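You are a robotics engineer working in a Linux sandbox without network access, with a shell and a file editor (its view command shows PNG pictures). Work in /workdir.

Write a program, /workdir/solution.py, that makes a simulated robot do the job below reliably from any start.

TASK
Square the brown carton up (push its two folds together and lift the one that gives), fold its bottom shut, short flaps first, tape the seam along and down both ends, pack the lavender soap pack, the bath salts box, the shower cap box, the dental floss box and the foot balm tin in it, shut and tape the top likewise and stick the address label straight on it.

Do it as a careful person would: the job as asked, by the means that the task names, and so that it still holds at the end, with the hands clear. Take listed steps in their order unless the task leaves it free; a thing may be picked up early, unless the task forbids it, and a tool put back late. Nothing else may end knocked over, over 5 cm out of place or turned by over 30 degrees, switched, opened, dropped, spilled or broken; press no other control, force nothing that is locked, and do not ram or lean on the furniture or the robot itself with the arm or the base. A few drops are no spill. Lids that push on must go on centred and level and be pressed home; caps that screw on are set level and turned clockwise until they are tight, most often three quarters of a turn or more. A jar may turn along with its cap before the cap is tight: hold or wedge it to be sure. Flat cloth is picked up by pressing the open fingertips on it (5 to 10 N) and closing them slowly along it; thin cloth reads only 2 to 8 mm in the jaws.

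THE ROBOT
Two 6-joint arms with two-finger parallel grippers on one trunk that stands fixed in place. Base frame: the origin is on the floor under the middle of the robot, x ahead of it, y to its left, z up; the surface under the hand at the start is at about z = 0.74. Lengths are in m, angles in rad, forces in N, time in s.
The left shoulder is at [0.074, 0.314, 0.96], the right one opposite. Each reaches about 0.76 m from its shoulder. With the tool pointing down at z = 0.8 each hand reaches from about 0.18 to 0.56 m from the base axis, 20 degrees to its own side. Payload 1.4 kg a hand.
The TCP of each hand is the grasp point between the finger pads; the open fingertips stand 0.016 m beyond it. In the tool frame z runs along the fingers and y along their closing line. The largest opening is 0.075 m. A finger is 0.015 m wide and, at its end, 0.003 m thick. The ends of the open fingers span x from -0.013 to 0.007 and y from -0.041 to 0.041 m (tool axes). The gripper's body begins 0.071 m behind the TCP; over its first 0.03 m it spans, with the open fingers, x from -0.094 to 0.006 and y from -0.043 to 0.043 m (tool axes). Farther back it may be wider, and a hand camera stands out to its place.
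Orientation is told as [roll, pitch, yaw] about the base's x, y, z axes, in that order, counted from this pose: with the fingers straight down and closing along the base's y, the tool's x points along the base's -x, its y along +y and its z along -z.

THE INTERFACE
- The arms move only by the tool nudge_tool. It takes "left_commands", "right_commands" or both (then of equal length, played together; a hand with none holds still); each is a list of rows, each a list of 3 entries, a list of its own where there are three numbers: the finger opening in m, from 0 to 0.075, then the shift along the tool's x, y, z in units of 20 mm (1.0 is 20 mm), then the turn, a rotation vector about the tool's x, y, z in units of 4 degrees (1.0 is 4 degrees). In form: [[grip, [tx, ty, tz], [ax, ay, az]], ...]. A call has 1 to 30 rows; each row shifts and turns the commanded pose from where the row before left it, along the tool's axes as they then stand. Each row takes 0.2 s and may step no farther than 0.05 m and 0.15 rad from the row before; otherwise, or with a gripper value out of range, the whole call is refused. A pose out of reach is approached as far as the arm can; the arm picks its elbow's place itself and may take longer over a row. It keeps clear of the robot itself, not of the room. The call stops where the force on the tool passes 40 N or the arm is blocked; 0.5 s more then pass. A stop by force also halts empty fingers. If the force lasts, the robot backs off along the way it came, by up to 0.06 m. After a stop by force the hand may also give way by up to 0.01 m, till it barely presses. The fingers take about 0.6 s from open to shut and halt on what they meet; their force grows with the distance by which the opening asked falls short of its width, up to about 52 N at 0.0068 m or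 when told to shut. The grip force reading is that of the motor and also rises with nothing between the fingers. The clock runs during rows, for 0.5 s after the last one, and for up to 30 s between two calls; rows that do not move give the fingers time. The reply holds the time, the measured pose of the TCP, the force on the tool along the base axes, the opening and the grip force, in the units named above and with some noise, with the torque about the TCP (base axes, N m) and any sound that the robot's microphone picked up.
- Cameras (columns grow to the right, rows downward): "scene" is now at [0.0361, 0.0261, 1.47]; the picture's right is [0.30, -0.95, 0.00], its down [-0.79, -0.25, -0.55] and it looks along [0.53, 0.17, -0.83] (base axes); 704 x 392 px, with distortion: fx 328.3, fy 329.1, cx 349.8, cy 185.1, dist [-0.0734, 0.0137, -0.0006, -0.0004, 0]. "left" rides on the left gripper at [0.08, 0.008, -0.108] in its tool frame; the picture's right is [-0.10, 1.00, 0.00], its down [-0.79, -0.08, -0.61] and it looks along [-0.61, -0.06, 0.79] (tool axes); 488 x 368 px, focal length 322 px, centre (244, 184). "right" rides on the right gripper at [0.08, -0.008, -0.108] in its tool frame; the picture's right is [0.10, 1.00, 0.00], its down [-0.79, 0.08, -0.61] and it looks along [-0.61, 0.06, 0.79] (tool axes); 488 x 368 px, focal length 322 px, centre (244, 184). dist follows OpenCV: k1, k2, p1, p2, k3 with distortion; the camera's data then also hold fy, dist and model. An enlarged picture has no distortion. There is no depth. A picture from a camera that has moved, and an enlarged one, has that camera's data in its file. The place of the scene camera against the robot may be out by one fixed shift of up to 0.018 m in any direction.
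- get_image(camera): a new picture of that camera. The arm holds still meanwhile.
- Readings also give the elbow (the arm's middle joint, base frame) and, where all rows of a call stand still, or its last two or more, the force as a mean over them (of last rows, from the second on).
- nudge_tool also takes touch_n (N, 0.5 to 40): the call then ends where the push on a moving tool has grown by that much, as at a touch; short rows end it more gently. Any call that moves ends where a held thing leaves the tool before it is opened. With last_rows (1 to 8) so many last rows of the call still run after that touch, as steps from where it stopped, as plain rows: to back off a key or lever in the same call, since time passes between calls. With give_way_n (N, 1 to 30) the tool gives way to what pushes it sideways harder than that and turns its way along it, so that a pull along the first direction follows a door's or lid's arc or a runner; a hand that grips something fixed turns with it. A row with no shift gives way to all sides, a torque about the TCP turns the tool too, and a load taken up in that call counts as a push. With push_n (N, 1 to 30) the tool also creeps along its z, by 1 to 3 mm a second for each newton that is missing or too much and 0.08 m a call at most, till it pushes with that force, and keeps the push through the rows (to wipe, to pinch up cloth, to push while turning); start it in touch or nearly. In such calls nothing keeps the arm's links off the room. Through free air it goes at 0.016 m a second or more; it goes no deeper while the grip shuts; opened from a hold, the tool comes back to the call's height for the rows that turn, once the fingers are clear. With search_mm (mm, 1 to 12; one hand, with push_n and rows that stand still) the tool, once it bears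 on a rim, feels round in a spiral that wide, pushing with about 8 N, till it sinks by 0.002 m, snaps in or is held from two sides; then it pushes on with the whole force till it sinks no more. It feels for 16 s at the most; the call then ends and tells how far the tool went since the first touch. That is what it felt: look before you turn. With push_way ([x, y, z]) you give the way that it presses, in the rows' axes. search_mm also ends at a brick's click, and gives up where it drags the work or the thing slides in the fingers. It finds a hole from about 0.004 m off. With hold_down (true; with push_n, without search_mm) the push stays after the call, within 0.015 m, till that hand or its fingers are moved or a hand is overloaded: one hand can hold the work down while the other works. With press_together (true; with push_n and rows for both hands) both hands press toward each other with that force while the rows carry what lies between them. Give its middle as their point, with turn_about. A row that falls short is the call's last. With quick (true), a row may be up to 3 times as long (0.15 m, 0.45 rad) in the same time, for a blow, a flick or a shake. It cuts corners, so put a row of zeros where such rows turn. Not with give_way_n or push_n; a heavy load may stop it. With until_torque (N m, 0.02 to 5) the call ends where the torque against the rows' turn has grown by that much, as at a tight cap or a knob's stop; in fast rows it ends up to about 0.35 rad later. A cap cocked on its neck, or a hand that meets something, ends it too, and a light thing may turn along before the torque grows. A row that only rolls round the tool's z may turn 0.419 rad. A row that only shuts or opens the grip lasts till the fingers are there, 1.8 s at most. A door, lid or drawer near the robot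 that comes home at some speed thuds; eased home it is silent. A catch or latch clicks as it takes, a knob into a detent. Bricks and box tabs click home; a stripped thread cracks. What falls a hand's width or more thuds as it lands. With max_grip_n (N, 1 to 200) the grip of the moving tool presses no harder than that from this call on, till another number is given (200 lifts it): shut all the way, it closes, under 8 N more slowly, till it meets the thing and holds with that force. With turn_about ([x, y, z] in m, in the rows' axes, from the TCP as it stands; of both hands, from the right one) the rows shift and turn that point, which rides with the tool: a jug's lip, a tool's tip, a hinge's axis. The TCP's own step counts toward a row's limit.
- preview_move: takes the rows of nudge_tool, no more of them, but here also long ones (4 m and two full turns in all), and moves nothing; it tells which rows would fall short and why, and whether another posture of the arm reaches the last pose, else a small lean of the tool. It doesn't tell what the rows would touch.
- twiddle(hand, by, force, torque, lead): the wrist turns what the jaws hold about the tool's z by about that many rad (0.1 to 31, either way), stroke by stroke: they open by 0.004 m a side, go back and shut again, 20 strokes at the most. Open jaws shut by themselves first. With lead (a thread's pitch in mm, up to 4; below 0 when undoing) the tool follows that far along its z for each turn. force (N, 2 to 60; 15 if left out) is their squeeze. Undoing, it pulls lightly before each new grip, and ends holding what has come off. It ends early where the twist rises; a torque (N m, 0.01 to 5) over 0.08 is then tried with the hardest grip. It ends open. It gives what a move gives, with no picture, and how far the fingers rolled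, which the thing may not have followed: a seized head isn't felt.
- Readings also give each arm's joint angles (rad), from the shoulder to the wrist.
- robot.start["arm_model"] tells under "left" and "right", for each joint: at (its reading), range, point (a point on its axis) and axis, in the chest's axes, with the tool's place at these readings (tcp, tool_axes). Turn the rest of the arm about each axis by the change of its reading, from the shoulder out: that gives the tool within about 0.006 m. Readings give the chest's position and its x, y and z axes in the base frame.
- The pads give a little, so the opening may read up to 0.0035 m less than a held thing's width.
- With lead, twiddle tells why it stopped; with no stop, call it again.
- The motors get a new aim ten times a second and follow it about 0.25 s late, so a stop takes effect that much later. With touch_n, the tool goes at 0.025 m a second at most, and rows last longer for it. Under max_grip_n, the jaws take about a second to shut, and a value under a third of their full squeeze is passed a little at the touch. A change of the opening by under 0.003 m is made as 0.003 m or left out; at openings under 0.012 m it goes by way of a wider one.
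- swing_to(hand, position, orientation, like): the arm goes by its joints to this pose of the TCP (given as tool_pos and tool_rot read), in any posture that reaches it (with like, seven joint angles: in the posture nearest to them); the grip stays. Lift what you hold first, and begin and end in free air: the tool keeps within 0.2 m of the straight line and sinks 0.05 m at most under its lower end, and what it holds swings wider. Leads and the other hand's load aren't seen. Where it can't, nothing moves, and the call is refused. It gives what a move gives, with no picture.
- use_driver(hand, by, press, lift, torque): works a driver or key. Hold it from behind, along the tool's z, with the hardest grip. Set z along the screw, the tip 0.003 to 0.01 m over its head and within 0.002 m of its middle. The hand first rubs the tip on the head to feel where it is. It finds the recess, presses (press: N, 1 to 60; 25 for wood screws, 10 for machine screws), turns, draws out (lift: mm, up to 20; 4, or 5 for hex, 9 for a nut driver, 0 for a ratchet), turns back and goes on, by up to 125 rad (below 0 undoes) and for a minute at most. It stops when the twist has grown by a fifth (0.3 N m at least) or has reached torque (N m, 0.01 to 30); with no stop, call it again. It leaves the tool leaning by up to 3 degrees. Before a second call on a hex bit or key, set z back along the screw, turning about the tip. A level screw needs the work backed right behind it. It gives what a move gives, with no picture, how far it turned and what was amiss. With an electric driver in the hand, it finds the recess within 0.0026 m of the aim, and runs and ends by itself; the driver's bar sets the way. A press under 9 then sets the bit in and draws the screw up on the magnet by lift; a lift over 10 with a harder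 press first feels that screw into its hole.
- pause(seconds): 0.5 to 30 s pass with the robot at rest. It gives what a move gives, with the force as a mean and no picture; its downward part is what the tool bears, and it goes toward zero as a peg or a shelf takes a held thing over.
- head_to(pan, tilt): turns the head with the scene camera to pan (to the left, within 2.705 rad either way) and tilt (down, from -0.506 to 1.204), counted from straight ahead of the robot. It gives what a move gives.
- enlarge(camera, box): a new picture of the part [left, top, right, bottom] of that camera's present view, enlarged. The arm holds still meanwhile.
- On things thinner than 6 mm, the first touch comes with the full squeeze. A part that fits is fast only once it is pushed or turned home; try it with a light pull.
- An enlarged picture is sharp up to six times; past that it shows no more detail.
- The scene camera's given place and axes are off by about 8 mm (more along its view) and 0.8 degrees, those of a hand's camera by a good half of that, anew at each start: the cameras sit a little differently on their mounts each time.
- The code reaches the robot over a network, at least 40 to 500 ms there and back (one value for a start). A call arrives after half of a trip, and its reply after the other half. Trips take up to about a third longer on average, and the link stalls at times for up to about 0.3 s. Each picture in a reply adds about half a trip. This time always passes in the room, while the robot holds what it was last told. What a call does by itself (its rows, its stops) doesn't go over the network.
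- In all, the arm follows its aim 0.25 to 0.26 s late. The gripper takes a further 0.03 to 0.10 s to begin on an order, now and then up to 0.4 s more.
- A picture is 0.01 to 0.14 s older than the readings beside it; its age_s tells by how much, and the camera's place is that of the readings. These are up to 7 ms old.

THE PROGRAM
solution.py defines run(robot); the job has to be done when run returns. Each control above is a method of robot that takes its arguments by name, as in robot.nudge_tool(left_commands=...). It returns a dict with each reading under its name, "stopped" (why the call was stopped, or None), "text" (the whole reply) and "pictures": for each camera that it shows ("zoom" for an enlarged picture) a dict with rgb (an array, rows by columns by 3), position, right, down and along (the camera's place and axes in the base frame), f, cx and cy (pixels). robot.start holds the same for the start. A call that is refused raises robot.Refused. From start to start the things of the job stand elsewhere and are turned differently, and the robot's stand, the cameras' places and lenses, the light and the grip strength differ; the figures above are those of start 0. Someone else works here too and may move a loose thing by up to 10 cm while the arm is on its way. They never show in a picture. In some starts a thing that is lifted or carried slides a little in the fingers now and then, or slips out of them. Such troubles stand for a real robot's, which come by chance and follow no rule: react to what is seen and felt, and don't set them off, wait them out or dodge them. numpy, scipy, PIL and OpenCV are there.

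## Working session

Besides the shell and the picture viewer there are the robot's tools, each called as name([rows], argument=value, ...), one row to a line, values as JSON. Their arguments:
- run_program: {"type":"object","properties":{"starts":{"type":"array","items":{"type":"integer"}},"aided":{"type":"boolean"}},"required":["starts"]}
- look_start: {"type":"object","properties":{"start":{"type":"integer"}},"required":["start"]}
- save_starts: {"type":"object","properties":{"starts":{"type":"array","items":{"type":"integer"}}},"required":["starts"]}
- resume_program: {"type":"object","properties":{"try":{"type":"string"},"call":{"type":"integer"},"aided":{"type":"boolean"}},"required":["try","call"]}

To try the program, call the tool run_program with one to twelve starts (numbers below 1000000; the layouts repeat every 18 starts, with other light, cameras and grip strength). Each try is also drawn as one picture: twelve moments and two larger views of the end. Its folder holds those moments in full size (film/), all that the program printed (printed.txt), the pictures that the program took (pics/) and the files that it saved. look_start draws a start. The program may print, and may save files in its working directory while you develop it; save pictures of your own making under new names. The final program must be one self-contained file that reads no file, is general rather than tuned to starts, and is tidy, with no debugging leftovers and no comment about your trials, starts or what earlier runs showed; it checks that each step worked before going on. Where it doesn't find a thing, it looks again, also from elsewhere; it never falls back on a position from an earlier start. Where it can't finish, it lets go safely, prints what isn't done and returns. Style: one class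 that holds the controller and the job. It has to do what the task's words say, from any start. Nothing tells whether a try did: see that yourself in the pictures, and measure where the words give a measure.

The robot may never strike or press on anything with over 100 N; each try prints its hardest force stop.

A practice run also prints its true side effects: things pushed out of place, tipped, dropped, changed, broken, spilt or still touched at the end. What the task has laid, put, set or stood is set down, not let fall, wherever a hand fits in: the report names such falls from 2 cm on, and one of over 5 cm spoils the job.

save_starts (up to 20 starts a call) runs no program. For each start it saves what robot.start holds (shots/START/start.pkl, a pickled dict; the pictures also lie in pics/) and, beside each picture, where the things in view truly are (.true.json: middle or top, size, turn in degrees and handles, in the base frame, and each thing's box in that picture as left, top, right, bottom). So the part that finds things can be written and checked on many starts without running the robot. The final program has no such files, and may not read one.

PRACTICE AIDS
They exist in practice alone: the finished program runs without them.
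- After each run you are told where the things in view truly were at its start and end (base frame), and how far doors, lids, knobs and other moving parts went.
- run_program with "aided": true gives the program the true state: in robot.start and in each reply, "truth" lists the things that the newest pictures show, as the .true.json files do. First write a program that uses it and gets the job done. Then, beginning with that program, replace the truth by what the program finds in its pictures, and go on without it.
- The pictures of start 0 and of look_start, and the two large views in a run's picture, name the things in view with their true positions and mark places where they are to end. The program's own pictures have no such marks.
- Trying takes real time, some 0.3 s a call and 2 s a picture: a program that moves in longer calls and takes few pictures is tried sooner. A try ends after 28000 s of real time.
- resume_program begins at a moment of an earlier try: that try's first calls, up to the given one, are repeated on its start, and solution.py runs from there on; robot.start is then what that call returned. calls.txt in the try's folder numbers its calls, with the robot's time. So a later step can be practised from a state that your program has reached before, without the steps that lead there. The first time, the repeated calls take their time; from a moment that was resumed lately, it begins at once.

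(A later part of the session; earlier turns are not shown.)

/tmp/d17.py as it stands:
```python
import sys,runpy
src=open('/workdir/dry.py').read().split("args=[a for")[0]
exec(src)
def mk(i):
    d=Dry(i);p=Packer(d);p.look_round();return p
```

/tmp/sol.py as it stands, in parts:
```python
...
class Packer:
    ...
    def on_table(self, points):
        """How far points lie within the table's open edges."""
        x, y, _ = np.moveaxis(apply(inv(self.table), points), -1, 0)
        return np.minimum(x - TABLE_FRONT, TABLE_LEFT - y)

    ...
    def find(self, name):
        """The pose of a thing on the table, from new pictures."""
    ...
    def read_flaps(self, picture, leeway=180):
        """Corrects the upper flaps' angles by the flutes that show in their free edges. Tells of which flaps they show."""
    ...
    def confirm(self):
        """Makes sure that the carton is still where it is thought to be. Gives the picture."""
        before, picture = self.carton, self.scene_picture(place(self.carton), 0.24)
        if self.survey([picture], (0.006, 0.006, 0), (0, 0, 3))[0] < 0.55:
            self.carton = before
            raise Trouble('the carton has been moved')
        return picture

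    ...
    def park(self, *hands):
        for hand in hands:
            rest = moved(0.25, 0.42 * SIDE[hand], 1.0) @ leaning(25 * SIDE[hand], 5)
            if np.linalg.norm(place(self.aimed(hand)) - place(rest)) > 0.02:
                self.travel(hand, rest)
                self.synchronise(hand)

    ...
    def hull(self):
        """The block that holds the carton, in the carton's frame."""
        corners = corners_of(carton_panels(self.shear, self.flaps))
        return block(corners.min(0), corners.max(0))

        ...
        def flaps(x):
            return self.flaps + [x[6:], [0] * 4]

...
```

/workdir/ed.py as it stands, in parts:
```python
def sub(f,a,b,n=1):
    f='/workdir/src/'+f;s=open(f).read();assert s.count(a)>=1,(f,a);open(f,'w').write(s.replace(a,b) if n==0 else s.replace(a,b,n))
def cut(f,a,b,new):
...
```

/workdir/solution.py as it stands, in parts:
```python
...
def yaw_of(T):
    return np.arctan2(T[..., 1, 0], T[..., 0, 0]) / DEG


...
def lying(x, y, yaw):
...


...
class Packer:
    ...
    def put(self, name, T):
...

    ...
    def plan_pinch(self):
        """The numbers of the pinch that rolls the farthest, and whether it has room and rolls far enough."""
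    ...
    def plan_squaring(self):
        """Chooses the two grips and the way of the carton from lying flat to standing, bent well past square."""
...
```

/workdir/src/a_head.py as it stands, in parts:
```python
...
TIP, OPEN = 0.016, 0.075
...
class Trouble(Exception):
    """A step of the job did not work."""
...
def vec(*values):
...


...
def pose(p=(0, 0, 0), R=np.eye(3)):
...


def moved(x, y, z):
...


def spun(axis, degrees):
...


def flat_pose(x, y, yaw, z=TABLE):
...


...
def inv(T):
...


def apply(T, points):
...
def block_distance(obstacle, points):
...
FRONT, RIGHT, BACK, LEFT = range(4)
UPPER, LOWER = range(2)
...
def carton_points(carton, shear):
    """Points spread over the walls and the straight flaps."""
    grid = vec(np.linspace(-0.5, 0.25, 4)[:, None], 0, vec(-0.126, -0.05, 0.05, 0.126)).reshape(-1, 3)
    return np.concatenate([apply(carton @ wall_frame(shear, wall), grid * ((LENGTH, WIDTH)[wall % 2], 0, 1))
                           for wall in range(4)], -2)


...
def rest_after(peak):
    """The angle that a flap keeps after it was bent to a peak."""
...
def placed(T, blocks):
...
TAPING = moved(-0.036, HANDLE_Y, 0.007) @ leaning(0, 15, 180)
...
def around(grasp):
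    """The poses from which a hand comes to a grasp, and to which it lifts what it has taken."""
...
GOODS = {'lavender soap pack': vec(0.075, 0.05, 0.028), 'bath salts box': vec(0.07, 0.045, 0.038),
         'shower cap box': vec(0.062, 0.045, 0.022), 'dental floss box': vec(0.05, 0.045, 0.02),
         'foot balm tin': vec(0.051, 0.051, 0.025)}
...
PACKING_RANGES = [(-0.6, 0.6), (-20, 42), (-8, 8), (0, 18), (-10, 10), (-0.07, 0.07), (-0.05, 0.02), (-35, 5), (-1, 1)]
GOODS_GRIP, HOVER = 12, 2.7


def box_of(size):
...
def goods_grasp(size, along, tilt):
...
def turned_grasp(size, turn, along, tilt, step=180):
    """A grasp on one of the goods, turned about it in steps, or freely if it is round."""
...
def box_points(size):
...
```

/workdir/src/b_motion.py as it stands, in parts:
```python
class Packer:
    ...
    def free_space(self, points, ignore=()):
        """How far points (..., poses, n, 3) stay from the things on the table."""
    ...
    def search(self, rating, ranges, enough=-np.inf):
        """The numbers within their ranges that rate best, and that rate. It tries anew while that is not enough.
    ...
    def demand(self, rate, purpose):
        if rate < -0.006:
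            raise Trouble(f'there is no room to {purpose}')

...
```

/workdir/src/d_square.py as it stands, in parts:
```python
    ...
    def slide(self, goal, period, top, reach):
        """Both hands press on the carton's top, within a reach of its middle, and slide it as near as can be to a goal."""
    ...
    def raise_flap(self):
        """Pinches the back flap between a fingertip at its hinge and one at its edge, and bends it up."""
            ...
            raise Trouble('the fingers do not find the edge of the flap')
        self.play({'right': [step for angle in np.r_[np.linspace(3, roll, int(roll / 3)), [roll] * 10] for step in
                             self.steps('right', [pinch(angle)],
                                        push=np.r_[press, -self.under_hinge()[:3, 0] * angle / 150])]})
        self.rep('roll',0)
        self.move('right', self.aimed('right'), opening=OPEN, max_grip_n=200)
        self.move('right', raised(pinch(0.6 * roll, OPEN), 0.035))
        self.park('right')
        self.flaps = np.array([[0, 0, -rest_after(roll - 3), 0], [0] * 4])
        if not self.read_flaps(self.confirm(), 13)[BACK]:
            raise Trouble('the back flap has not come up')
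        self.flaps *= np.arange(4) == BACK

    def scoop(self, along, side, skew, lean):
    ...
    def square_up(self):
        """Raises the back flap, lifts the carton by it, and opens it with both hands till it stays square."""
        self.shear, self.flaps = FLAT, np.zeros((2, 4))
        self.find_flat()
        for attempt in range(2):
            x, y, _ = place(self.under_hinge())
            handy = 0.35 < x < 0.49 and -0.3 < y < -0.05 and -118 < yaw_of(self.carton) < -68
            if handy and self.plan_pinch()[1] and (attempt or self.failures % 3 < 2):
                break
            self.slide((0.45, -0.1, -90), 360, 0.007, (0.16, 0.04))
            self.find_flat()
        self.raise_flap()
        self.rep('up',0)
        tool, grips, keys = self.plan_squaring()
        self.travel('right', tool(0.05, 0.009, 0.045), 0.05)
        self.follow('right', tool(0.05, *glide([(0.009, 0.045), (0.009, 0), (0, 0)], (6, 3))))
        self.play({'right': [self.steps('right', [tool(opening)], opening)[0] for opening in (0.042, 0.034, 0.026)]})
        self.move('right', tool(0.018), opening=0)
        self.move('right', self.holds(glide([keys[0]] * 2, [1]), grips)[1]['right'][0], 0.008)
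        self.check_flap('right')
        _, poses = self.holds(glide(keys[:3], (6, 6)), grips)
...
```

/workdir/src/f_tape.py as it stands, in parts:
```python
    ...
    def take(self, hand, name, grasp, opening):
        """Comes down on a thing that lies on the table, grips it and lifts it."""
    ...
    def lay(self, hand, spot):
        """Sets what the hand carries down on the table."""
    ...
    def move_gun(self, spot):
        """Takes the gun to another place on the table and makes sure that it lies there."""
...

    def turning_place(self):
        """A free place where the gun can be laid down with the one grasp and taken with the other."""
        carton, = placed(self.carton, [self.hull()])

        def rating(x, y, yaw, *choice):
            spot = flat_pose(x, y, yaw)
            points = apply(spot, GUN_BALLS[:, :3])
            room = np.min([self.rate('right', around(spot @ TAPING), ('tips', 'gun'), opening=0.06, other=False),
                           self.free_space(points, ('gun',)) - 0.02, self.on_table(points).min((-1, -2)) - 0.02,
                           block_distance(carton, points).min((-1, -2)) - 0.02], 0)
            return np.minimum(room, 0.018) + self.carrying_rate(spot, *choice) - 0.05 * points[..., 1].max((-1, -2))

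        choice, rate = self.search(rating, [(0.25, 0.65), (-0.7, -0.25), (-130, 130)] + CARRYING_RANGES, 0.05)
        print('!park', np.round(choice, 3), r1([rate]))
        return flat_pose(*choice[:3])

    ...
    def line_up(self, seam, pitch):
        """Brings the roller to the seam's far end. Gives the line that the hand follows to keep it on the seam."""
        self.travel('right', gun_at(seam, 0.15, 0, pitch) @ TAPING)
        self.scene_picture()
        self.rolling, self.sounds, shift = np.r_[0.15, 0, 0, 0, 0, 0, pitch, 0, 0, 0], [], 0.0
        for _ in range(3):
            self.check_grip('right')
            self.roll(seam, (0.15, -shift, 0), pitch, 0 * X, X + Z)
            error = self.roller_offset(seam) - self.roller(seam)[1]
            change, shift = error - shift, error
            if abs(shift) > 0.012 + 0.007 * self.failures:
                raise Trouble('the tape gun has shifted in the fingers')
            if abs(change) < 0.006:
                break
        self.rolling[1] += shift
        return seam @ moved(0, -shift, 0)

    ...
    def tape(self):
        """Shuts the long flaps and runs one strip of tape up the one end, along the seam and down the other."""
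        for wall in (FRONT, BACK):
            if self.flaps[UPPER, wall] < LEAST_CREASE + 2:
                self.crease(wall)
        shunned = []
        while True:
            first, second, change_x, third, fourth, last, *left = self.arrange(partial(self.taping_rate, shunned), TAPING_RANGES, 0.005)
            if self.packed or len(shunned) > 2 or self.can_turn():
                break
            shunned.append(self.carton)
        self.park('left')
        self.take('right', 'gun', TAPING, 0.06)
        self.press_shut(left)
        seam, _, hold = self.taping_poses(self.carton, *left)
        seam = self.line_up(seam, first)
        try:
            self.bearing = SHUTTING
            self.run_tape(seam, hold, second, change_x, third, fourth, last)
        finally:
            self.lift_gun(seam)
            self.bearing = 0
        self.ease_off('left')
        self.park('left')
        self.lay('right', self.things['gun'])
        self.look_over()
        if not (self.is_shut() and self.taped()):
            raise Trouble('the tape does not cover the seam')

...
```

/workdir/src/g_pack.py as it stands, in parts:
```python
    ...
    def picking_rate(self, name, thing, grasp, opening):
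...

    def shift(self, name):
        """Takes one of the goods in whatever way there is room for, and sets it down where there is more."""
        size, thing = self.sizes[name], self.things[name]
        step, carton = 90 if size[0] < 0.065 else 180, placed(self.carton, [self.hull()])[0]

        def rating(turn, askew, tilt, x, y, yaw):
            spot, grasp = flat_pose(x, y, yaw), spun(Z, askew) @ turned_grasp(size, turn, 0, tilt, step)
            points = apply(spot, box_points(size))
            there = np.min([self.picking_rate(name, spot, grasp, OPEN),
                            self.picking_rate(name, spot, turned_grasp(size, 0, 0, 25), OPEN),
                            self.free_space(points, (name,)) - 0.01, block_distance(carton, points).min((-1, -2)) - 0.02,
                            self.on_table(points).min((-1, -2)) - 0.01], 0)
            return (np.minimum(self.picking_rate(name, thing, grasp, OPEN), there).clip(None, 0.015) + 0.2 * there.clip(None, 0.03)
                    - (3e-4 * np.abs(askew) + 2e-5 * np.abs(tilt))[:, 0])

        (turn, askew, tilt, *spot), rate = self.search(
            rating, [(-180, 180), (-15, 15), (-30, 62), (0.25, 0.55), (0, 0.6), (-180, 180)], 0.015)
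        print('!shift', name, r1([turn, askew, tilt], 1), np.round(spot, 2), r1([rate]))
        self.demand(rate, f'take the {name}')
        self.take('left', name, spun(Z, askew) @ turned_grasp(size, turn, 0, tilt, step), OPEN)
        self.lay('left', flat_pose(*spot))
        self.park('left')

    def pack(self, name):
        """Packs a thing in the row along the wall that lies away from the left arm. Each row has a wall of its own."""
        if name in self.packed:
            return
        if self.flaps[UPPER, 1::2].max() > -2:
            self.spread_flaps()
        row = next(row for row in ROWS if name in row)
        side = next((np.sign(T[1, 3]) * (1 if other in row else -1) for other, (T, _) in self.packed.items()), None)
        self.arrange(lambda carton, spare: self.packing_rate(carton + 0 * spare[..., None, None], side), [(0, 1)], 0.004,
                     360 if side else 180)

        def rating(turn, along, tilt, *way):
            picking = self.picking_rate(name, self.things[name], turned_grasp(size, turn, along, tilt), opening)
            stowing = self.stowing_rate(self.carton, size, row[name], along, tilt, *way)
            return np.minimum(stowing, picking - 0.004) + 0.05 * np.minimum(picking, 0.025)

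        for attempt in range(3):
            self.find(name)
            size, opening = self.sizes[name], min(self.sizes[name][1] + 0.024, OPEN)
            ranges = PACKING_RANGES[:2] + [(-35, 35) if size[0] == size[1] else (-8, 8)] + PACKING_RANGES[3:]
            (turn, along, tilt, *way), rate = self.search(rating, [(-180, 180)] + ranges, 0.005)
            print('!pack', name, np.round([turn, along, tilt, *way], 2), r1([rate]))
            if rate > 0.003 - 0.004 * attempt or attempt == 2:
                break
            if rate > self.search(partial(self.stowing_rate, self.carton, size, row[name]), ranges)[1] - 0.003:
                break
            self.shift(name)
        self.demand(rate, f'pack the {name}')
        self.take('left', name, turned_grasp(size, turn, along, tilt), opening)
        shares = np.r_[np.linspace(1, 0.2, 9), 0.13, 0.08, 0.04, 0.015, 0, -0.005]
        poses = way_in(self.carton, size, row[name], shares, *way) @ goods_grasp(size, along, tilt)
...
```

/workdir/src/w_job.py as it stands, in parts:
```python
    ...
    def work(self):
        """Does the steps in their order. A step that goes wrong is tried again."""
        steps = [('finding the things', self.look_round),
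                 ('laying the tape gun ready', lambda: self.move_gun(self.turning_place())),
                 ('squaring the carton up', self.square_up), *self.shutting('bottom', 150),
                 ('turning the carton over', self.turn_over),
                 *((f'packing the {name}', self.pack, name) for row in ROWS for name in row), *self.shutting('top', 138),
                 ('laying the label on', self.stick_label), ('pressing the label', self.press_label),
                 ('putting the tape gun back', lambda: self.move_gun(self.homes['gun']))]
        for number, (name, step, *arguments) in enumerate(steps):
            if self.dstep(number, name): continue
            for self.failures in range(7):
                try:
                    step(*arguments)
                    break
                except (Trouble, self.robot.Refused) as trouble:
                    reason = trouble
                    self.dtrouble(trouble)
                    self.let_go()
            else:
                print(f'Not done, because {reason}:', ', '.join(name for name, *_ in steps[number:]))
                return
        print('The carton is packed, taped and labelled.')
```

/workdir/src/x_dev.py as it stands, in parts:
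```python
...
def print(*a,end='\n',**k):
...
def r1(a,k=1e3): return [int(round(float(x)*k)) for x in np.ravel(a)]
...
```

View /workdir/v/a.png

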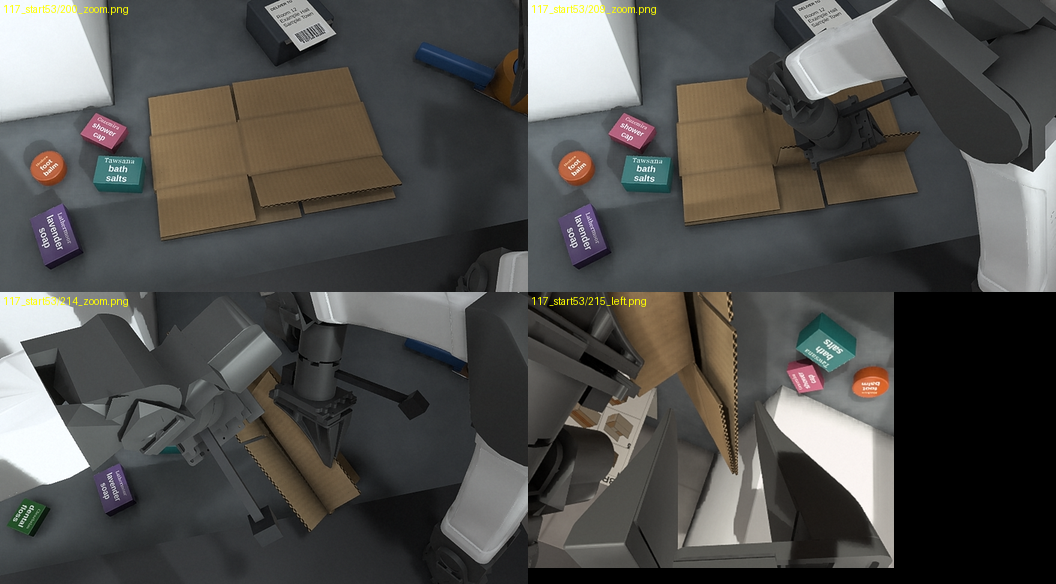

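```bash
cd /workdir && for d in runs/117_start*; do echo $d; grep -h -B1 '^tilt\|^!plan\|^!grip' $d/log.txt | grep '^tilt\|^!plan\|^!grip\|^!survey.*, [0-9]*\] front' | sed 's/, /,/g' | grep -v 'survey.*\[[0-9]*\] front' | cut -c1-150; done
```

```text
runs/117_start13
!plan [-21,66,360,-113,396,-151] [1,1] [-17,34,24,-156,54,88,-56,-10,20,-4] [13]
!survey [364,-107,854] [-155,2] [0,0,-52,0,0,0,0,0] [98,72] front [431,-73,855]
tilt l[17,-7,149]F[0,0,0]w45.0 r[98,40,74]F[0,0,0]w2.6 BBF=-49.3 C[426,-71,848]y-156t54 LW=3.5 RW=3.5 
!grip right [-23,-3,33] [-1,-20]
runs/117_start14
!plan [-21,79,372,-56,405,-112] [1,1] [27,42,13,-146,50,79,6,-37,15,22] [12]
!survey [371,-60,839] [-145,2] [0,0,-44,0,0,0,0,0] [101,49] front [431,-14,839]
tilt l[10,3,168]F[0,0,1]w45.1 r[91,48,93]F[0,-1,-2]w2.6 BBF=-44.8 C[432,-20,838]y-146t47 
!grip right [-16,-2,15] [-1,24]
runs/117_start37
!plan [-57,84,354,-60,374,-89] [1,1] [28,43,25,-158,61,76,-7,-48,11,33] [14]
!survey [351,-60,853] [-159,2] [0,0,-45,0,0,0,0,0] [40,87] front [420,-29,854]
tilt l[29,1,161]F[0,0,0]w45.1 r[128,50,96]F[1,1,0]w2.6 BBF=-43.5 C[422,-30,853]y-159t59 
!survey [349,-61,855] [-159,2] [0,0,-43,0,0,0,0,0] [57,84] front [418,-30,855]
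tilt l[27,1,160]F[0,0,0]w45.1 r[126,50,94]F[1,1,0]w2.6 BBF=-43.5 C[422,-30,853]y-159t59 
!grip right [-51,-3,13] [-1,25]
runs/117_start41
!plan [-23,66,357,-165,392,-155] [1,1] [8,38,25,-148,50,87,-40,-44,17,48] [14]
!survey [356,-165,846] [-148,2] [0,0,-44,0,0,0,0,0] [99,88] front [417,-122,846]
tilt l[14,-18,152]F[0,0,-2]w45.5 r[96,35,81]F[0,-1,-1]w2.6 BBF=-46.3 C[433,-112,844]y-147t53 
!grip right [-21,0,33] [-1,7]
runs/117_start46
!plan [-20,70,358,-102,373,-149] [1,1] [-10,36,23,-149,62,81,-52,-29,20,7] [14]
!survey [362,-105,856] [-150,2] [0,0,-47,0,0,0,0,0] [98,51] front [425,-64,860]
tilt l[8,9,164]F[0,0,1]w44.5 r[91,46,85]F[1,0,-1]w2.5 BBF=-48.3 C[432,-65,860]y-150t57 LW=4.4 RW=4.4 
!grip right [-16,-3,21] [-1,-17]
runs/117_start53
!plan [-23,80,372,-138,328,-93] [1,1] [-30,35,25,-155,48,87,-67,-22,15,4] [-4]
!plan [-52,64,300,-87,332,-104] [1,1] [-30,28,22,-160,70,90,-46,-36,11,7] [5]
!survey [300,-75,869] [-155,2] [0,0,-50,0,0,0,0,0] [18,77] front [366,-39,862]
tilt l[25,-13,146]F[0,0,0]w45.6 r[122,47,43]F[-3,8,-1]w2.7 BBF=-66.6 C[405,-70,863]y-156t48 LW=4.4 RW=4.4 
!survey [302,-74,870] [-155,2] [0,0,-50,0,0,0,0,0] [16,75] front [368,-38,862]
tilt l[29,-13,144]F[0,0,0]w45.6 r[125,48,40]F[-3,8,-1]w2.7 BBF=-66.6 C[405,-70,863]y-156t48 LW=4.4 RW=4.4 
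!survey [303,-73,870] [-155,2] [0,0,-50,0,0,0,0,0] [13,74] front [368,-38,862]
tilt l[30,-13,144]F[0,0,0]w45.6 r[125,48,39]F[-3,8,-1]w2.7 BBF=-66.6 C[405,-70,863]y-156t48 LW=4.4 RW=4.4 
runs/117_start57
!plan [-54,75,353,53,444,-7] [1,1] [-3,38,22,-144,45,79,-17,-37,17,-5] [14]
!survey [353,55,829] [-143,2] [0,0,-42,0,0,0,0,0] [75,96] front [411,103,829]
tilt l[19,-4,161]F[0,0,-2]w45.1 r[128,42,90]F[0,-1,-1]w2.4 BBF=-43.9 C[416,105,833]y-143t44 
!grip right [-53,-1,22] [-1,-5]
runs/117_start58
!plan [-48,65,369,-170,411,-51] [1,1] [6,37,24,-160,48,76,-9,-26,13,5] [14]
!survey [368,-169,840] [-159,2] [0,0,-39,0,0,0,0,0] [99,97] front [437,-140,840]
tilt l[10,-11,157]F[0,0,0]w45.0 r[122,35,85]F[0,0,-1]w2.7 BBF=-40.6 C[444,-135,839]y-159t49 
!grip right [-47,-2,30] [-1,3]
runs/117_start6
runs/117_start62
!plan [-23,86,376,-34,424,-103] [1,1] [10,40,21,-141,47,82,-68,0,14,-2] [14]
!survey [376,-37,837] [-141,2] [0,0,-45,0,0,0,0,0] [92,95] front [433,12,834]
tilt l[35,-6,163]F[0,0,0]w44.5 r[96,40,83]F[0,-1,-1]w2.5 BBF=-46.5 C[436,18,832]y-141t46 
!grip right [-21,-1,28] [-1,9]
runs/117_start65
!plan [-20,68,389,-131,337,-110] [1,1] [27,40,20,-158,57,89,15,-39,16,2] [10]
!survey [393,-125,850] [-158,2] [0,0,-54,0,0,0,0,0] [62,79] front [461,-93,851]
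tilt l[16,-6,157]F[0,0,-1]w45.1 r[93,56,88]F[2,4,2]w2.4 BBF=-52.7 C[459,-108,849]y-160t54 LW=3.5 RW=3.5 
!grip right [-18,0,12] [-1,25]
runs/117_start66
!plan [-64,74,386,-82,382,-137] [1,1] [7,36,25,-150,64,78,-36,-27,19,20] [14]
!survey [380,-80,859] [-150,2] [0,0,-41,0,0,0,0,0] [94,90] front [444,-40,858]
tilt l[22,-6,155]F[0,0,1]w45.0 r[137,35,81]F[1,-1,-2]w2.5 BBF=-40.6 C[444,-37,858]y-150t66 RW=3 
!grip right [-62,-3,33] [-1,5]
```

```bash
cd /workdir && cat > /tmp/p.py <<'E'
from ed import *
sub('a_head.py',"vec(-0.126, -0.05, 0.05, 0.126)).reshape","np.linspace(-0.126, 0.126, 7)).reshape")
sub('b_motion.py',"if rate < -0.006:\n            raise Trouble(f'there is no room","if rate < -0.006 - 0.001 * self.failures:\n            raise Trouble(f'there is no room")
sub('d_square.py',"""        self.flaps = np.array([[0, 0, -rest_after(roll - 3), 0], [0] * 4])
        if not self.read_flaps(self.confirm(), 13)[BACK]:
            raise Trouble('the back flap has not come up')
        self.flaps *= np.arange(4) == BACK
""","""        if not self.flap_is_up(rest_after(roll - 3), 13):
            raise Trouble('the back flap has not come up')

    def flap_is_up(self, angle, leeway):
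        \"\"\"Tells whether the flat carton's back flap stands up by about an angle, and notes how far.\"\"\"
        picture = self.confirm()
        self.flaps[UPPER, BACK] = -angle
        shown = self.read_flaps(picture, leeway)[BACK]
        self.flaps *= shown & (np.arange(4) == BACK)
        return shown
""")
sub('d_square.py',"        self.raise_flap()\n","        if not (self.failures and self.flap_is_up(38, 20)):\n            self.raise_flap()\n")
sub('f_tape.py',"0.012 + 0.007 * self.failures","0.018 + 0.005 * self.failures")
sub('f_tape.py',"""    def turning_place(self):""","""    def taking_rate(self, spot):
        return self.rate('right', around(spot @ TAPING), ('tips', 'gun'), opening=0.06, other=False)

    def turning_place(self):""")
sub('f_tape.py',"""            room = np.min([self.rate('right', around(spot @ TAPING), ('tips', 'gun'), opening=0.06, other=False),
                           self.free_space(points, ('gun',)) - 0.02, self.on_table(points).min((-1, -2)) - 0.02,
                           block_distance(carton, points).min((-1, -2)) - 0.02], 0)""","""            gaps = np.min([self.free_space(points, ('gun',)), self.on_table(points).min((-1, -2)),
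                           block_distance(carton, points).min((-1, -2))], 0)
            room = np.minimum(self.taking_rate(spot), gaps - 0.02)""")
sub('f_tape.py',"""        shunned = []
        while True:""","""        if self.taking_rate(self.things['gun']) < 0:
            self.move_gun(self.turning_place())
        shunned = []
        while True:""")
cut('g_pack.py',"    def shift(self, name):","    def pack(self, name):",'''    def laying_rate(self, name, size, spot, grasp):
        """The room for one of the goods at a spot on the table, and for the hand that sets it down and takes it again."""
        points, carton = apply(spot, box_points(size)), placed(self.carton, [self.hull()])[0]
        return np.min([self.picking_rate(name, spot, grasp, OPEN),
                       self.picking_rate(name, spot, goods_grasp(size, 0, 25), OPEN),
                       self.free_space(points, (name,)) - 0.01, block_distance(carton, points).min((-1, -2)) - 0.02,
                       self.on_table(points).min((-1, -2)) - 0.01], 0)

    def shift(self, name):
        """Takes one of the goods in whatever way there is room for, and sets it down where there is more."""
        size, thing = self.sizes[name], self.things[name]

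        def grasp(turn, askew, tilt):
            return spun(Z, askew) @ turned_grasp(size, turn, 0, tilt, 90 if size[0] < 0.065 else 180)

        def rating(turn, askew, tilt, *spot):
            here = self.picking_rate(name, thing, grasp(turn, askew, tilt), OPEN)
            there = self.laying_rate(name, size, flat_pose(*spot), grasp(turn, askew, tilt))
            return (np.minimum(here, there).clip(None, 0.015) + 0.2 * there.clip(None, 0.03)
                    - (3e-4 * np.abs(askew) + 2e-5 * np.abs(tilt))[:, 0])

        choice, rate = self.search(rating, [(-180, 180), (-15, 15), (-30, 47)] + GOODS_PLACES, 0.015)
        print('!shift', name, np.round(choice, 2), r1([rate]))
        self.demand(rate, f'take the {name}')
        self.take('left', name, grasp(*choice[:3]), OPEN)
        self.lay('left', flat_pose(*choice[3:]))
        self.park('left')

    def lay_flat(self, name):
        """Lays flat one of the goods that stands on its end, where it would be in the way of the flaps."""
        size, thing = GOODS[name], self.things[name]

        def upended(turn):
            return spun(Z, 180 * (turn > 0)) @ moved(0, -size[2] / 2, size[0] / 2) @ pose(R=np.column_stack([-Z, -X, Y]))

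        def rating(turn, tilt, *spot):
            grasp = goods_grasp(size, -0.6, tilt)
            return np.minimum(self.picking_rate(name, thing @ upended(turn), grasp, OPEN),
                              self.laying_rate(name, size, flat_pose(*spot), grasp))

        (turn, tilt, *spot), rate = self.search(rating, [(-1, 1), (35, 47)] + GOODS_PLACES, 0.005)
        print('!flat', name, np.round([turn, tilt, *spot], 2), r1([rate]))
        if rate < 0:
            return self.shift(name)
        self.take('left', name, upended(turn) @ goods_grasp(size, -0.6, tilt), OPEN)
        self.lay('left', flat_pose(*spot) @ inv(upended(turn)))
        self.sizes[name] = size
        self.park('left')

''')
sub('g_pack.py',"""        for attempt in range(3):
            self.find(name)
            size, opening""","""        for attempt in range(3):
            self.find(name)
            for _ in range(3):
                if self.sizes[name][2] > 0.055:
                    self.lay_flat(name)
                    self.find(name)
            size, opening""")
sub('a_head.py',"GOODS_GRIP, HOVER = 12, 2.7\n","GOODS_GRIP, HOVER = 12, 2.7\nGOODS_PLACES = [(0.25, 0.55), (0, 0.6), (-180, 180)]\n")
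sub('w_job.py',"except (Trouble, self.robot.Refused) as trouble:","except (Trouble, self.robot.Refused) as trouble:")
E
PYTHONPATH=. python3 /tmp/p.py; cat ed.py; ./mk.sh e.py; sed -n 1,200p dry.py | cut -c1-200 | head -90
```

```text
def sub(f,a,b,n=1):
    f='/workdir/src/'+f;s=open(f).read();assert s.count(a)>=1,(f,a);open(f,'w').write(s.replace(a,b) if n==0 else s.replace(a,b,n))
def cut(f,a,b,new):
    f='/workdir/src/'+f;s=open(f).read();i=s.index(a);j=s.index(b,i) if b else len(s);open(f,'w').write(s[:i]+new+s[j:])
"dry run of solution.py on a perfect, contact-free robot: dry.py [-q] start..."
import glob,json,sys,pickle,numpy as np,runpy,os,io,contextlib,traceback
os.environ['OMP_NUM_THREADS']='1'
os.makedirs('/tmp/dry',exist_ok=True);os.chdir('/tmp/dry');g=runpy.run_path(os.environ.get('SOL','/workdir/solution.py'));globals().update({k:v for k,v in g.items() if not k.startswith('__')})
CORNER={0:(598,213),1:(560,60),2:(490,250),3:(608,225),4:(603,58),5:(552,113),6:(471,-239),7:(517,217),8:(602,103),9:(491,183),10:(551,44),11:(507,56),12:(559,145),13:(552,47),14:(542,47),15:(642,222)
def truths(i):
    out={}
    for j in [i]+list(range(i%18,200,18)):
        for f in sorted(glob.glob(f'/workdir/shots/{j}/pics/*.true.json'),reverse=True):
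            t=json.load(open(f));t=t if isinstance(t,list) else [v for v in t.values() if isinstance(v,list)][0]
            for x in t:
                if 'centre' in x: out.setdefault(x['name'],x)
    return out
class Dry:
    class Refused(Exception): pass
    def __init__(s,i):
        s.i=i;s.start=pickle.load(open('/workdir/shots/%s/start.pkl'%(i if i<36 else i%18),'rb'));s.pics=s.start['pictures']
        s.T={h:pose(s.start[h+'_tool_pos'],Rotation.from_euler('xyz',s.start[h+'_tool_rot']).as_matrix()@DOWN) for h in HANDS}
        if 'STATE' in g:
            import base64;d=pickle.loads(base64.b64decode(STATE));s.T=dict(d['command'])
            for h in HANDS:s.start[h+'_grip_width']=d['opening'][h]
        s.n=0;s.start.update(s.rep())
    def rep(s):
        r={"stopped":None,"text":"(rip"}
        for h in HANDS: r[h+'_tool_pos']=list(s.T[h][:3,3]);r[h+'_tool_rot']=list(Rotation.from_matrix(s.T[h][:3,:3]@DOWN).as_euler('xyz'))
        return r
    def nudge_tool(s,**k):
        s.n+=1;r={}
        for h in HANDS:
            for gq,t,a in k.get(h+'_commands',[]): s.T[h]=s.T[h]@pose(np.array(t)*.02,from_rotvec(np.array(a)*4*DEG));r[h+'_grip_width']=max(gq,.069*(gq==.056),0 if any(f.name=='stick_label' for f in 
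        return {**s.rep(),**r}
    def pause(s,**k): return s.rep()
    head_to=preview_move=swing_to=pause
def look_round(s):
    i=s.robot.i;s.park(*HANDS);f=f'/workdir/lay/{i%18}.pkl'
    if os.path.exists(f):
        d=pickle.load(open(f,'rb'));s.table=d['table']
        for n,T in d['things'].items(): s.put(n,T)
    else:
        s.table=flat_pose(*vec(*CORNER[i%18])/1e3,-45*(i%18==6));T=truths(i)
        for n in [*THINGS,'carton']:
            t=T.get({'carton':'brown carton','gun':'blue tape gun','label':'address label'}.get(n,n))
            if t is None: F=s.table@{'label':moved(.12,-.37,0),'gun':moved(-.08,-.6,0),'carton':moved(-.1,-.25,0)@spun(Z,-90)}.get(n,moved(-.1,.3,0))
            else: F=flat_pose(*t['centre'][:2],t['yaw']);F=F@moved(.075,0,0) if n=='carton' else F@spun(Z,90) if n=='label' else F
            s.put(n,F)
    s.room['furniture']=placed(s.table,FURNITURE)
P=Packer;P.look_round=look_round;P.survey=lambda s,p,*a,**k:[1.0]*len(p);P.roll_up=lambda s,seam,p:s.steer_from(vec(.106,0,.012));P.roll_down=lambda s,seam,p:s.steer_from(vec(-ROLLED,0,-.006))
P.rollrep=P.rep=P.dsave=P.hand_picture=P.scene_picture=P.dfound=P.dlog=lambda *a,**k:0
P.find=lambda s,n:s.things[n];P.still_there=P.holding=P.taped=P.labelled=P.lies_in_carton=P.carton_stays=lambda *a,**k:True
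def lic(s,n):
    sp=next(r[n] for r in ROWS if n in r);s.packed[n],=placed(inv(s.carton)@floor_of(s.carton)@moved(sp,ROW,0),[box_of(GOODS[n])]);s.park(*HANDS);return True
P.lies_in_carton=lic
def lo(s,*a,**k):
    s.park(*HANDS)
    if a==(5,) and not s.flaps[0].any(): s.flaps[0]=(0,4,0,9)
P.look_over=lo
P.where_held=lambda s,name,grasp:grasp
P.labelled=lambda s:label_place(s.carton,1,1)
P.find=lambda s,n:s.things[n]
P.glance=lambda s,h:0;P.read_flaps=lambda s,*a:[True]*4;P.flap_left_open=lambda s:False;P.dheld=lambda *a:0
P.roller_offset=lambda s,seam:s.roller(seam)[1]
P.find_flat=lambda s:s.park(*HANDS)
g["print"].__globals__["QUIET"]=0;g["print"].__globals__["open"]=lambda *a:io.StringIO()
args=[a for a in sys.argv[1:] if a[0]!='-'];quiet='-q' in sys.argv
for i in map(int,args):
    d=Dry(i);out=io.StringIO();t0=time.process_time();err=''
    try:
        with contextlib.redirect_stdout(out): g['run'](d)
    except Exception: err='\n'.join([f'{f.name}:{f.lineno} {f.line[:110]}' for f in traceback.extract_tb(sys.exc_info()[2])[-3:]]+[repr(sys.exc_info()[1])[:200]])
    L=out.getvalue().split('\n');open(f'/tmp/dry/{i}.txt','w').write('\n'.join(L)+err)
    print(i,'calls',d.n,'cpu',round(time.process_time()-t0),'drags',sum('!drag' in l for l in L),'gaps',sum('cmdgap' in l for l in L),*[l[:150] for l in L if l.startswith(('Not','?'))],err,flush=True)
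    if not quiet: print(*[l[l.index('!'):][:150] for l in L if '!' in l and 'cmdgap' not in l][-24:],*[l[l.index('!'):] for l in L if 'cmdgap' in l][:4],sep='\n')
```

```bash
cd /workdir && cat > /tmp/t17.py <<'E'
exec(open('/tmp/d17.py').read())
p=mk(17);p.put('gun',flat_pose(.417,-.594,-132))
print({n:r1(T[:2,3])+[round(yaw_of(T))] for n,T in p.things.items()}, r1(p.table[:2,3]),yaw_of(p.table))
for fl,c in ((24,(.38,-.144,-92)),(30,(.38,-.144,-92)),(26,(.385,-.14,-85)),(26,(.385,-.14,-100))):
    p.carton=lying(*c);p.flaps=np.zeros((2,4));p.flaps[0,2]=-fl
    for k in range(2):
        t=time.process_time()
        try: p.plan_squaring()
        except Trouble as e: print(e)
    print(time.process_time()-t)
E
SOL=/workdir/solution.py python3 /tmp/t17.py 2>&1 | cut -c1-220
```

```text
{'gun': [417, -594, -132], 'label': [574, -249, 19], 'lavender soap pack': [288, 191, -162], 'bath salts box': [364, 92, -103], 'shower cap box': [446, 114, -127], 'dental floss box': [268, 339, 151], 'foot balm tin': [3
!plan [-35, 87, 355, -147, 326, -122] [1, 1] [-30, 33, 25, -154, 50, 89, -70, -30, 12, 8] [0]
!plan [-33, 79, 366, -144, 334, -106] [1, 1] [-30, 33, 21, -155, 50, 87, -65, -5, 19, -9] [0]
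8.131854908
!plan [-77, 85, 344, -74, 342, -112] [1, 1] [-29, 27, 20, -158, 60, 89, -46, -32, 20, 11] [6]
!plan [-69, 73, 352, -71, 345, -88] [1, 1] [-28, 27, 24, -160, 62, 90, -38, -36, 19, 11] [6]
8.104340977999996
!plan [-85, 80, 373, -99, 348, -114] [1, 1] [-23, 31, 22, -158, 51, 87, -60, 0, 13, -14] [13]
!plan [-85, 65, 357, -86, 346, -104] [1, 1] [-23, 31, 24, -160, 60, 90, -43, -20, 14, -4] [13]
8.022701558000001
!plan [-20, 81, 341, -72, 329, -99] [1, 1] [-27, 31, 20, -160, 58, 90, -36, -47, 15, 7] [2]
!plan [-20, 63, 361, -138, 329, -93] [1, 1] [-27, 31, 22, -156, 47, 89, -69, -9, 18, 0] [3]
8.516305468000006
```

```bash
cd /workdir && cat > /tmp/t17.py <<'E'
exec(open('/tmp/d17.py').read())
import sys
for lay,xy in eval(sys.argv[1]):
  p=mk(lay);p.put('gun',flat_pose(.417,-.594,-132))
  for yaw in (-92,-85,-78,-71):
    p.carton=lying(*xy,yaw);p.flaps=np.zeros((2,4));print(lay,xy,yaw,end=' ');p.plan_pinch();p.flaps[0,2]=-24
    try: p.plan_squaring()
    except Trouble as e: print(e)
E
export OMP_NUM_THREADS=1; SOL=/workdir/solution.py python3 /tmp/t17.py "[(17,(.38,-.144)),(13,(.40,-.14))]" > /tmp/a.txt 2>&1 & SOL=/workdir/solution.py python3 /tmp/t17.py "[(0,(.45,-.1)),(4,(.45,-.15))]" > /tmp/b.txt 2>&1; wait; cat /tmp/a.txt /tmp/b.txt | sed 's/, /,/g' | cut -c1-170; grep -h -A1 '^!pinch' runs/117_start*/log.txt | grep '^!pinch' | tr '\n' ' '; for d in runs/117_start*; do grep -B2 -m1 '^!pinch' $d/log.txt | grep -o 'survey \[[^]]*\] \[[^]]*\]' ; done
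```

```text
17 (0.38,-0.144) -92 !pinch [-10] [1,0,52,34]
!plan [-54,76,370,-88,336,-83] [1,1] [-30,33,18,-160,57,90,-44,-9,18,-14] [0]
17 (0.38,-0.144) -85 !pinch [43] [1,25,50,58]
!plan [-84,81,354,-65,343,-80] [1,1] [-28,33,21,-160,60,87,-38,-11,20,-11] [8]
17 (0.38,-0.144) -78 !pinch [-10] [1,25,48,56]
!plan [-52,73,344,-153,385,-66] [1,1] [18,33,18,-139,62,90,-23,0,11,-21] [14]
17 (0.38,-0.144) -71 !pinch [-10] [1,25,45,53]
!plan [-20,87,359,-156,361,-86] [1,1] [13,33,19,-156,64,90,-12,-17,13,-10] [14]
13 (0.4,-0.14) -92 !pinch [-8] [0,14,51,56]
!plan [-23,80,354,-141,386,-135] [1,1] [-16,33,25,-158,64,82,-42,-28,20,-3] [11]
13 (0.4,-0.14) -85 !pinch [-10] [1,25,49,57]
!plan [-45,86,403,-183,373,-144] [1,1] [30,33,19,-152,41,90,-28,-19,14,22] [14]
13 (0.4,-0.14) -78 !pinch [-10] [1,25,45,53]
!plan [-72,76,374,-188,371,-115] [1,1] [14,33,23,-160,58,90,-15,-29,11,25] [14]
13 (0.4,-0.14) -71 !pinch [-10] [0,25,42,50]
!plan [-36,65,404,-200,414,-183] [1,1] [12,34,25,-153,58,82,-31,-27,15,16] [14]
0 (0.45,-0.1) -92 !pinch [-4] [0,25,46,54]
!plan [-44,68,429,-157,468,13] [1,1] [12,38,25,-160,46,80,-22,-4,11,8] [14]
0 (0.45,-0.1) -85 !pinch [-6] [0,25,42,50]
!plan [-85,81,474,-52,483,12] [1,1] [30,41,24,-160,49,78,-19,0,9,2] [14]
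0 (0.45,-0.1) -78 !pinch [-6] [0,25,39,47]
!plan [-36,70,433,-121,457,0] [1,1] [28,41,15,-145,43,79,-13,-11,15,12] [14]
0 (0.45,-0.1) -71 !pinch [-9] [0,25,35,43]
!plan [-76,90,396,-120,444,-75] [1,1] [11,37,16,-144,49,84,1,-84,17,49] [14]
4 (0.45,-0.15) -92 !pinch [-10] [1,25,45,53]
!plan [-67,72,382,-161,424,-200] [1,1] [30,38,21,-146,57,81,-43,-17,17,17] [14]
4 (0.45,-0.15) -85 !pinch [-10] [1,25,42,50]
!plan [-56,73,435,-143,453,-72] [1,1] [6,38,25,-148,58,85,-9,-61,17,21] [14]
4 (0.45,-0.15) -78 !pinch [-10] [1,25,38,46]
!plan [-71,81,399,-164,448,-121] [1,1] [15,33,25,-143,54,86,-14,-25,16,1] [14]
4 (0.45,-0.15) -71 !pinch [-10] [1,25,35,43]
!plan [-69,69,434,-140,446,-72] [1,1] [3,33,22,-160,56,74,4,-36,14,-8] [14]
!pinch [-10] [0, 14, 53, 57] !pinch [-10] [1, 14, 53, 57] !pinch [-10] [1, 25, 41, 49] !pinch [-10] [1, 25, 41, 49] !pinch [-10] [1, 25, 31, 39] !pinch [-10] [1, 25, 40, 48] !pinch [-9] [1, 25, 40, 48] !pinch [-5] [1, 25, 47, 55] !pinch [-10] [1, 26, 47, 55] !pinch [-10] [0, 25, 50, 58] !pinch [-6] [1, 25, 50, 57] !pinch [-10] [0, 0, 54, -8] !pinch [-10] [0, 0, 52, 18] !pinch [-10] [1, 0, 52, 24] !pinch [-10] [1, 0, 51, 47] !pinch [-7] [0, 25, 47, 55] !pinch [-10] [0, 25, 47, 55] !pinch [-8] [1, 26, 48, 56] !pinch [-10] [1, 26, 48, 56] !pinch [-10] [1, 25, 43, 51] !pinch [-10] [1, 26, 43, 51] !pinch [-10] [1, 25, 44, 52] !pinch [-10] [0, 25, 44, 52] !pinch [-10] [0, 25, 60, 68] !pinch [11] [1, 25, 60, 68] survey [417, -187, 746] [-103, 2]
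survey [440, -176, 746] [-82, 2]
survey [521, -206, 746] [-85, 2]
survey [437, -125, 746] [-91, 2]
survey [411, -183, 746] [-92, 2]
survey [377, -145, 746] [-93, 2]
survey [392, -53, 746] [-78, 2]
survey [491, -216, 746] [-111, 2]
survey [460, -121, 746] [-90, 2]
survey [395, -121, 746] [-73, 2]
survey [462, -55, 746] [-114, 2]
```

```bash
cd /workdir && cat > /tmp/p.py <<'E'
from ed import *
sub('d_square.py',"self.slide((0.45, -0.1, -90), 360","self.slide((0.45, -0.1, -90 + 10 * attempt), 360")
E
PYTHONPATH=. python3 /tmp/p.py; for s in 46 41 65 57 14; do echo "== $s"; grep -v '^seen\|^\[ \|^!ripple\|^!survey' runs/117_start$s/log.txt | grep -v 'stops so far' | grep -B3 -A2 '^?\|?said\|?desync' | sed 's/, /,/g' | cut -c1-200 | head -34; done
```

```text
== 46
# 8 packing the lavender soap pack t=679 cpu=74
!here [ 180.      34.069  -29.653  137.443    3.364 -106.419] [10]
!cmdgap [-2,374,140] travel 969
?said right hand out of reach,approached as far as the arm can: row 1 (row 1: the arm would meet the other arm; sho spread_flaps:2449 pack:2509
spread l[74,-1,133]F[-7,3,3]w0.0 r[-79,-1,146]F[-1,-14,65]w0.0 C[416,-201,792]y-161t90 RTF=6.1 
!cmdgap [6,354,139] spread_flaps 2449
? step 8 the arm was stopped: stopped in row 1 (left hand): the arm was blocked (arm near the other arm); the commanded pose is now the measured one pack:2509 spread_flaps:2449 play:788
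!cmdgap [8,355,141] grip 801
!here [-169.791   31.903  -14.664 -150.765    0.391  157.698] [10]
!cmdgap [8,327,144] travel 969
?said right hand out of reach,approached as far as the arm can: row 1 (row 1: the arm would meet the other arm; sho spread_flaps:2449 pack:2509
spread l[78,1,130]F[-6,3,4]w0.0 r[-77,1,141]F[-2,-13,59]w0.0 C[416,-201,792]y-161t90 RTF=6.1 
!cmdgap [9,307,140] spread_flaps 2449
?said left hand out of reach,approached as far as the arm can: row 1 (row 1: the arm would meet the other arm; shor spread_flaps:2449 pack:2509
?said right hand out of reach,approached as far as the arm can: row 1 (row 1: the arm would meet the other arm; sho spread_flaps:2449 pack:2509
spread l[81,3,130]F[2,-5,-6]w0.0 r[-73,2,135]F[1,2,-7]w0.0 C[416,-201,792]y-161t90 RTF=6.1 
~ [9,1,6,-7,0,6]~~ [0,0,0,0,0,0]!survey [378,-124,792] [19,93] [0,2,-2,-14,90,90,90,90] [93] front [407,-196,792]
--
# 9 packing the bath salts box t=795 cpu=85
!here [-176.438   32.935  -27.599  100.488    0.     -92.955] [10]
!cmdgap [0,325,117] travel 969
?said right hand out of reach,approached as far as the arm can: row 1 (row 1: the arm would meet the other arm; sho spread_flaps:2449 pack:2509
spread l[73,0,129]F[-8,8,9]w0.0 r[-79,2,144]F[0,-12,62]w0.0 C[385,-243,792]y-161t90 RTF=6.1 
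!cmdgap [6,305,117] spread_flaps 2449
?said left hand out of reach,approached as far as the arm can: row 1 (row 1: the arm would meet the other arm; shor spread_flaps:2449 pack:2509
?said right hand out of reach,approached as far as the arm can: row 1 (row 1: the arm would meet the other arm; sho spread_flaps:2449 pack:2509
spread l[73,0,130]F[1,-6,-6]w0.0 r[-63,1,145]F[1,0,0]w0.0 C[385,-243,792]y-161t90 RTF=6.1 
~ [10,3,1,-5,-2,7]?desync right [51,36,6,-53,-16,44]
!here [0.452] [5]
found bath s [286,211,156] [-13,4,0] 14
!pack bath salts box [138.03   0.6  -19.25  -3.29  17.55  -0.58   0.01  -0.02   1.14  -0.22] [12]
found bath l [274,215,156] [-25,8,0] 11
? step 9 the arm was stopped: stopped in row 6 (left hand): the held thing left the tool; the commanded pose is now the measured one pack:2532 take:2116 move:805 follow:798
!in None 0 False ([-81,-368,11],-26.0,0)
== 41

# 7 turning the carton over t=623 cpu=71
!end [6] right 0 -1 [  0.03  49.06   0.35  -0.21 -73.64  -0.03  -0.26 -23.87   0.42  -0.06 -44.27]
?said right hand out of reach,approached as far as the arm can: row 30 (row 30: the arm would meet the robot's body travel:969 stand_on_end:2029 turn_over:2093
~ [0,-2,0,3,3,-2]!hold [ -0.04   0.05 -68.6   33.81 105.44] [13]
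!glance right [-1,4,0] [1,0,0,-1] [12,75]
--
flap l[34,76,100]F[0,0,0]w2.7 r[-99,-69,102]F[-1,2,-3]w2.5 C[453,-225,867]y94t91 FTF=-3.8 RTF=12.6 
MOVED brown carton [-3,-5,-1,6,0] grip:801 leave_flap:1865 stand_upright:2067
MOVED brown carton [-6,-11,1,2,0] leave_flap:1866 stand_upright:2067 turn_over:2095
~ [7,1,-10,7,4,3]?desync right [37,6,-92,69,28,20]
flap l[35,78,97]F[2,0,-2]w2.6 r[-144,90,-210]F[0,0,0]w23.5 C[443,-239,867]y101t91 LBF=94 RTF=6.6 
flap l[32,73,103]F[-1,0,2]w2.6 r[-281,-227,199]F[0,0,0]w23.5 C[411,-160,798]y-150t90 RTF=6.6 
--
!shift shower cap box [-70,-1,38] [ 0.34  0.4  51.58] [20]
found shower l [490,170,93] [-13,-12,-1] 30
MOVED shower cap box [-46,32,0,-1,0] take:2108 shift:2500 pack:2530
? step 10 the shower cap box is not between the fingers pack:2530 shift:2500 take:2111 check_grip:2125
MOVED shower cap box [-5,1,0,-3,0] let_go:2674
!in None 6 [-44,-12,22] ([-286,-204,3],-90.0,0)
== 65
roll l[-569,250,-8]F[0,-2,1]w74.9 r[64,33,80]F[1,21,-4]w69.3 BBF=-42.9 C[371,-54,746]y-74t2 
up l[-569,250,0]F[0,-2,1]w74.9 r[247,253,220]F[0,-1,0]w74.9 BBF=-18.9 C[372,-54,742]y-75t0 
!plan [-20,68,389,-131,337,-110] [1,1] [27,40,20,-158,57,89,15,-39,16,2] [10]
?said right hand out of reach,approached as far as the arm can: row 27 (row 27: the arm would meet the robot's body travel:969 square_up:1631
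flap l[-570,250,0]F[0,-3,1]w74.9 r[96,59,72]F[0,3,1]w2.8 BBF=-40.1 C[382,-47,753]y-72t5 
bent l[-570,250,0]F[0,-3,1]w74.9 r[95,64,50]F[1,11,-1]w2.8 BBF=-87.1 C[371,-50,746]y-73t2 
--
found lavender l [370,223,-71] [-1,7,1] 14
MOVED lavender soap pack [-42,-45,0,-2,0] take:2108 pack:2532
MOVED lavender soap pack [24,1,0,-4,0] grip:801 take:2109 pack:2532
? step 8 the lavender soap pack is not between the fingers pack:2532 take:2111 check_grip:2125
?said left hand out of reach,approached as far as the arm can: row 1 (row 1: the arm can't take that pose from this grip:801 release:2128 let_go:2671
~ [-18,5,1,-2,-9,-16]?desync left [-91,58,9,-24,-66,-99]
!in None 0 False ([-168,-237,6],102.0,0)
!in left 0 False ([-168,-237,6],102.0,0)
--
!glance left [2,-3,0] [0,0,-1,0] [11,101]
shut l[-86,-2,50]F[-1,1,18]w34.3 r[303,-276,31]F[0,-1,-1]w22.0 C[351,-248,792]y123t90 
!open [(7835,0),(16468,18)]
?said the left forearm leant on something,up to 7 N ease_off:1977 tape:2365
!taped [25,24,24,24,24,24,26,24,25,25,25,25,25,25,25,24,25,25,26,24,25]
!tail [18,18,18,18,18,18,17,16,9,10,9,9,9,9,9,9]
== 57
flap l[-146,174,687]F[1,0,0]w39.5 r[-112,-90,100]F[-4,-1,-1]w2.4 C[488,-291,882]y161t98 RTF=13.5 
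!upright [13] left 2 [ -0.01  -0.33  -9.87   0.42  -0.04 -40.15]
!glance left [-1,6,-1] [0,0,-1,0] [8,21]
?handover
!upright [13] left 2 [  0.01  -0.91  -2.15   0.43  -0.04 -40.59]
MOVED brown carton [0,0,0,-4,0] travel:969 take_flap:1850 stand_upright:2061
!glance left [2,5,-2] [0,0,0,0] [8,16]
?handover
MOVED brown carton [-11,-2,-13,-13,-3] travel:969 park:1371 stand_upright:2065
!upright [13] left 2 [ -0.06  -0.74 -22.7    0.43  -0.04 -39.73]
--
!pack foot balm tin [106.98  -0.52 -15.82  21.66  15.9   10.     0.03  -0.01   3.66   0.86] [6]
found foot l [546,269,128] [0,-2,-39] 9
MOVED foot balm tin [-27,46,0,-2,0] take:2108 pack:2532
? step 12 the foot balm tin is not between the fingers pack:2532 take:2111 check_grip:2125
!in None 8 [76,29,25] ([-321,-206,4],168.0,0)
!in left 2 [81,48,25] ([-321,-206,4],168.0,0)
--
MOVED foot balm tin [-4,0,0,1,0] grip:801 take_flap:1853 drag:1919
flap l[-81,44,87]F[-1,-1,1]w2.8 r[383,-120,210]F[0,0,2]w23.8 BTF=43.2 C[356,-45,792]y82t90 FTF=42.3 LTF=86.9 RTF=86.8 
!here [ 92.595  89.968   0.05   89.65   30.923  35.877  -0.078  20.575  -0.039 -55.047  49.413  94.927] [14]
?still gun [11,-12,0] 0.029595118461308988
found gun s [419,-461,-135] [-7,-3,1] 15
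? step 16 the gun has been moved tape:2355 take:2106
!here [ 90.943  89.378   0.042  89.349  35.149  36.3    -0.058  21.52   -0.054 -60.6    48.879 123.954] [14]
found gun r [414,-465,-136] [-12,-7,0] 21
== 14
```

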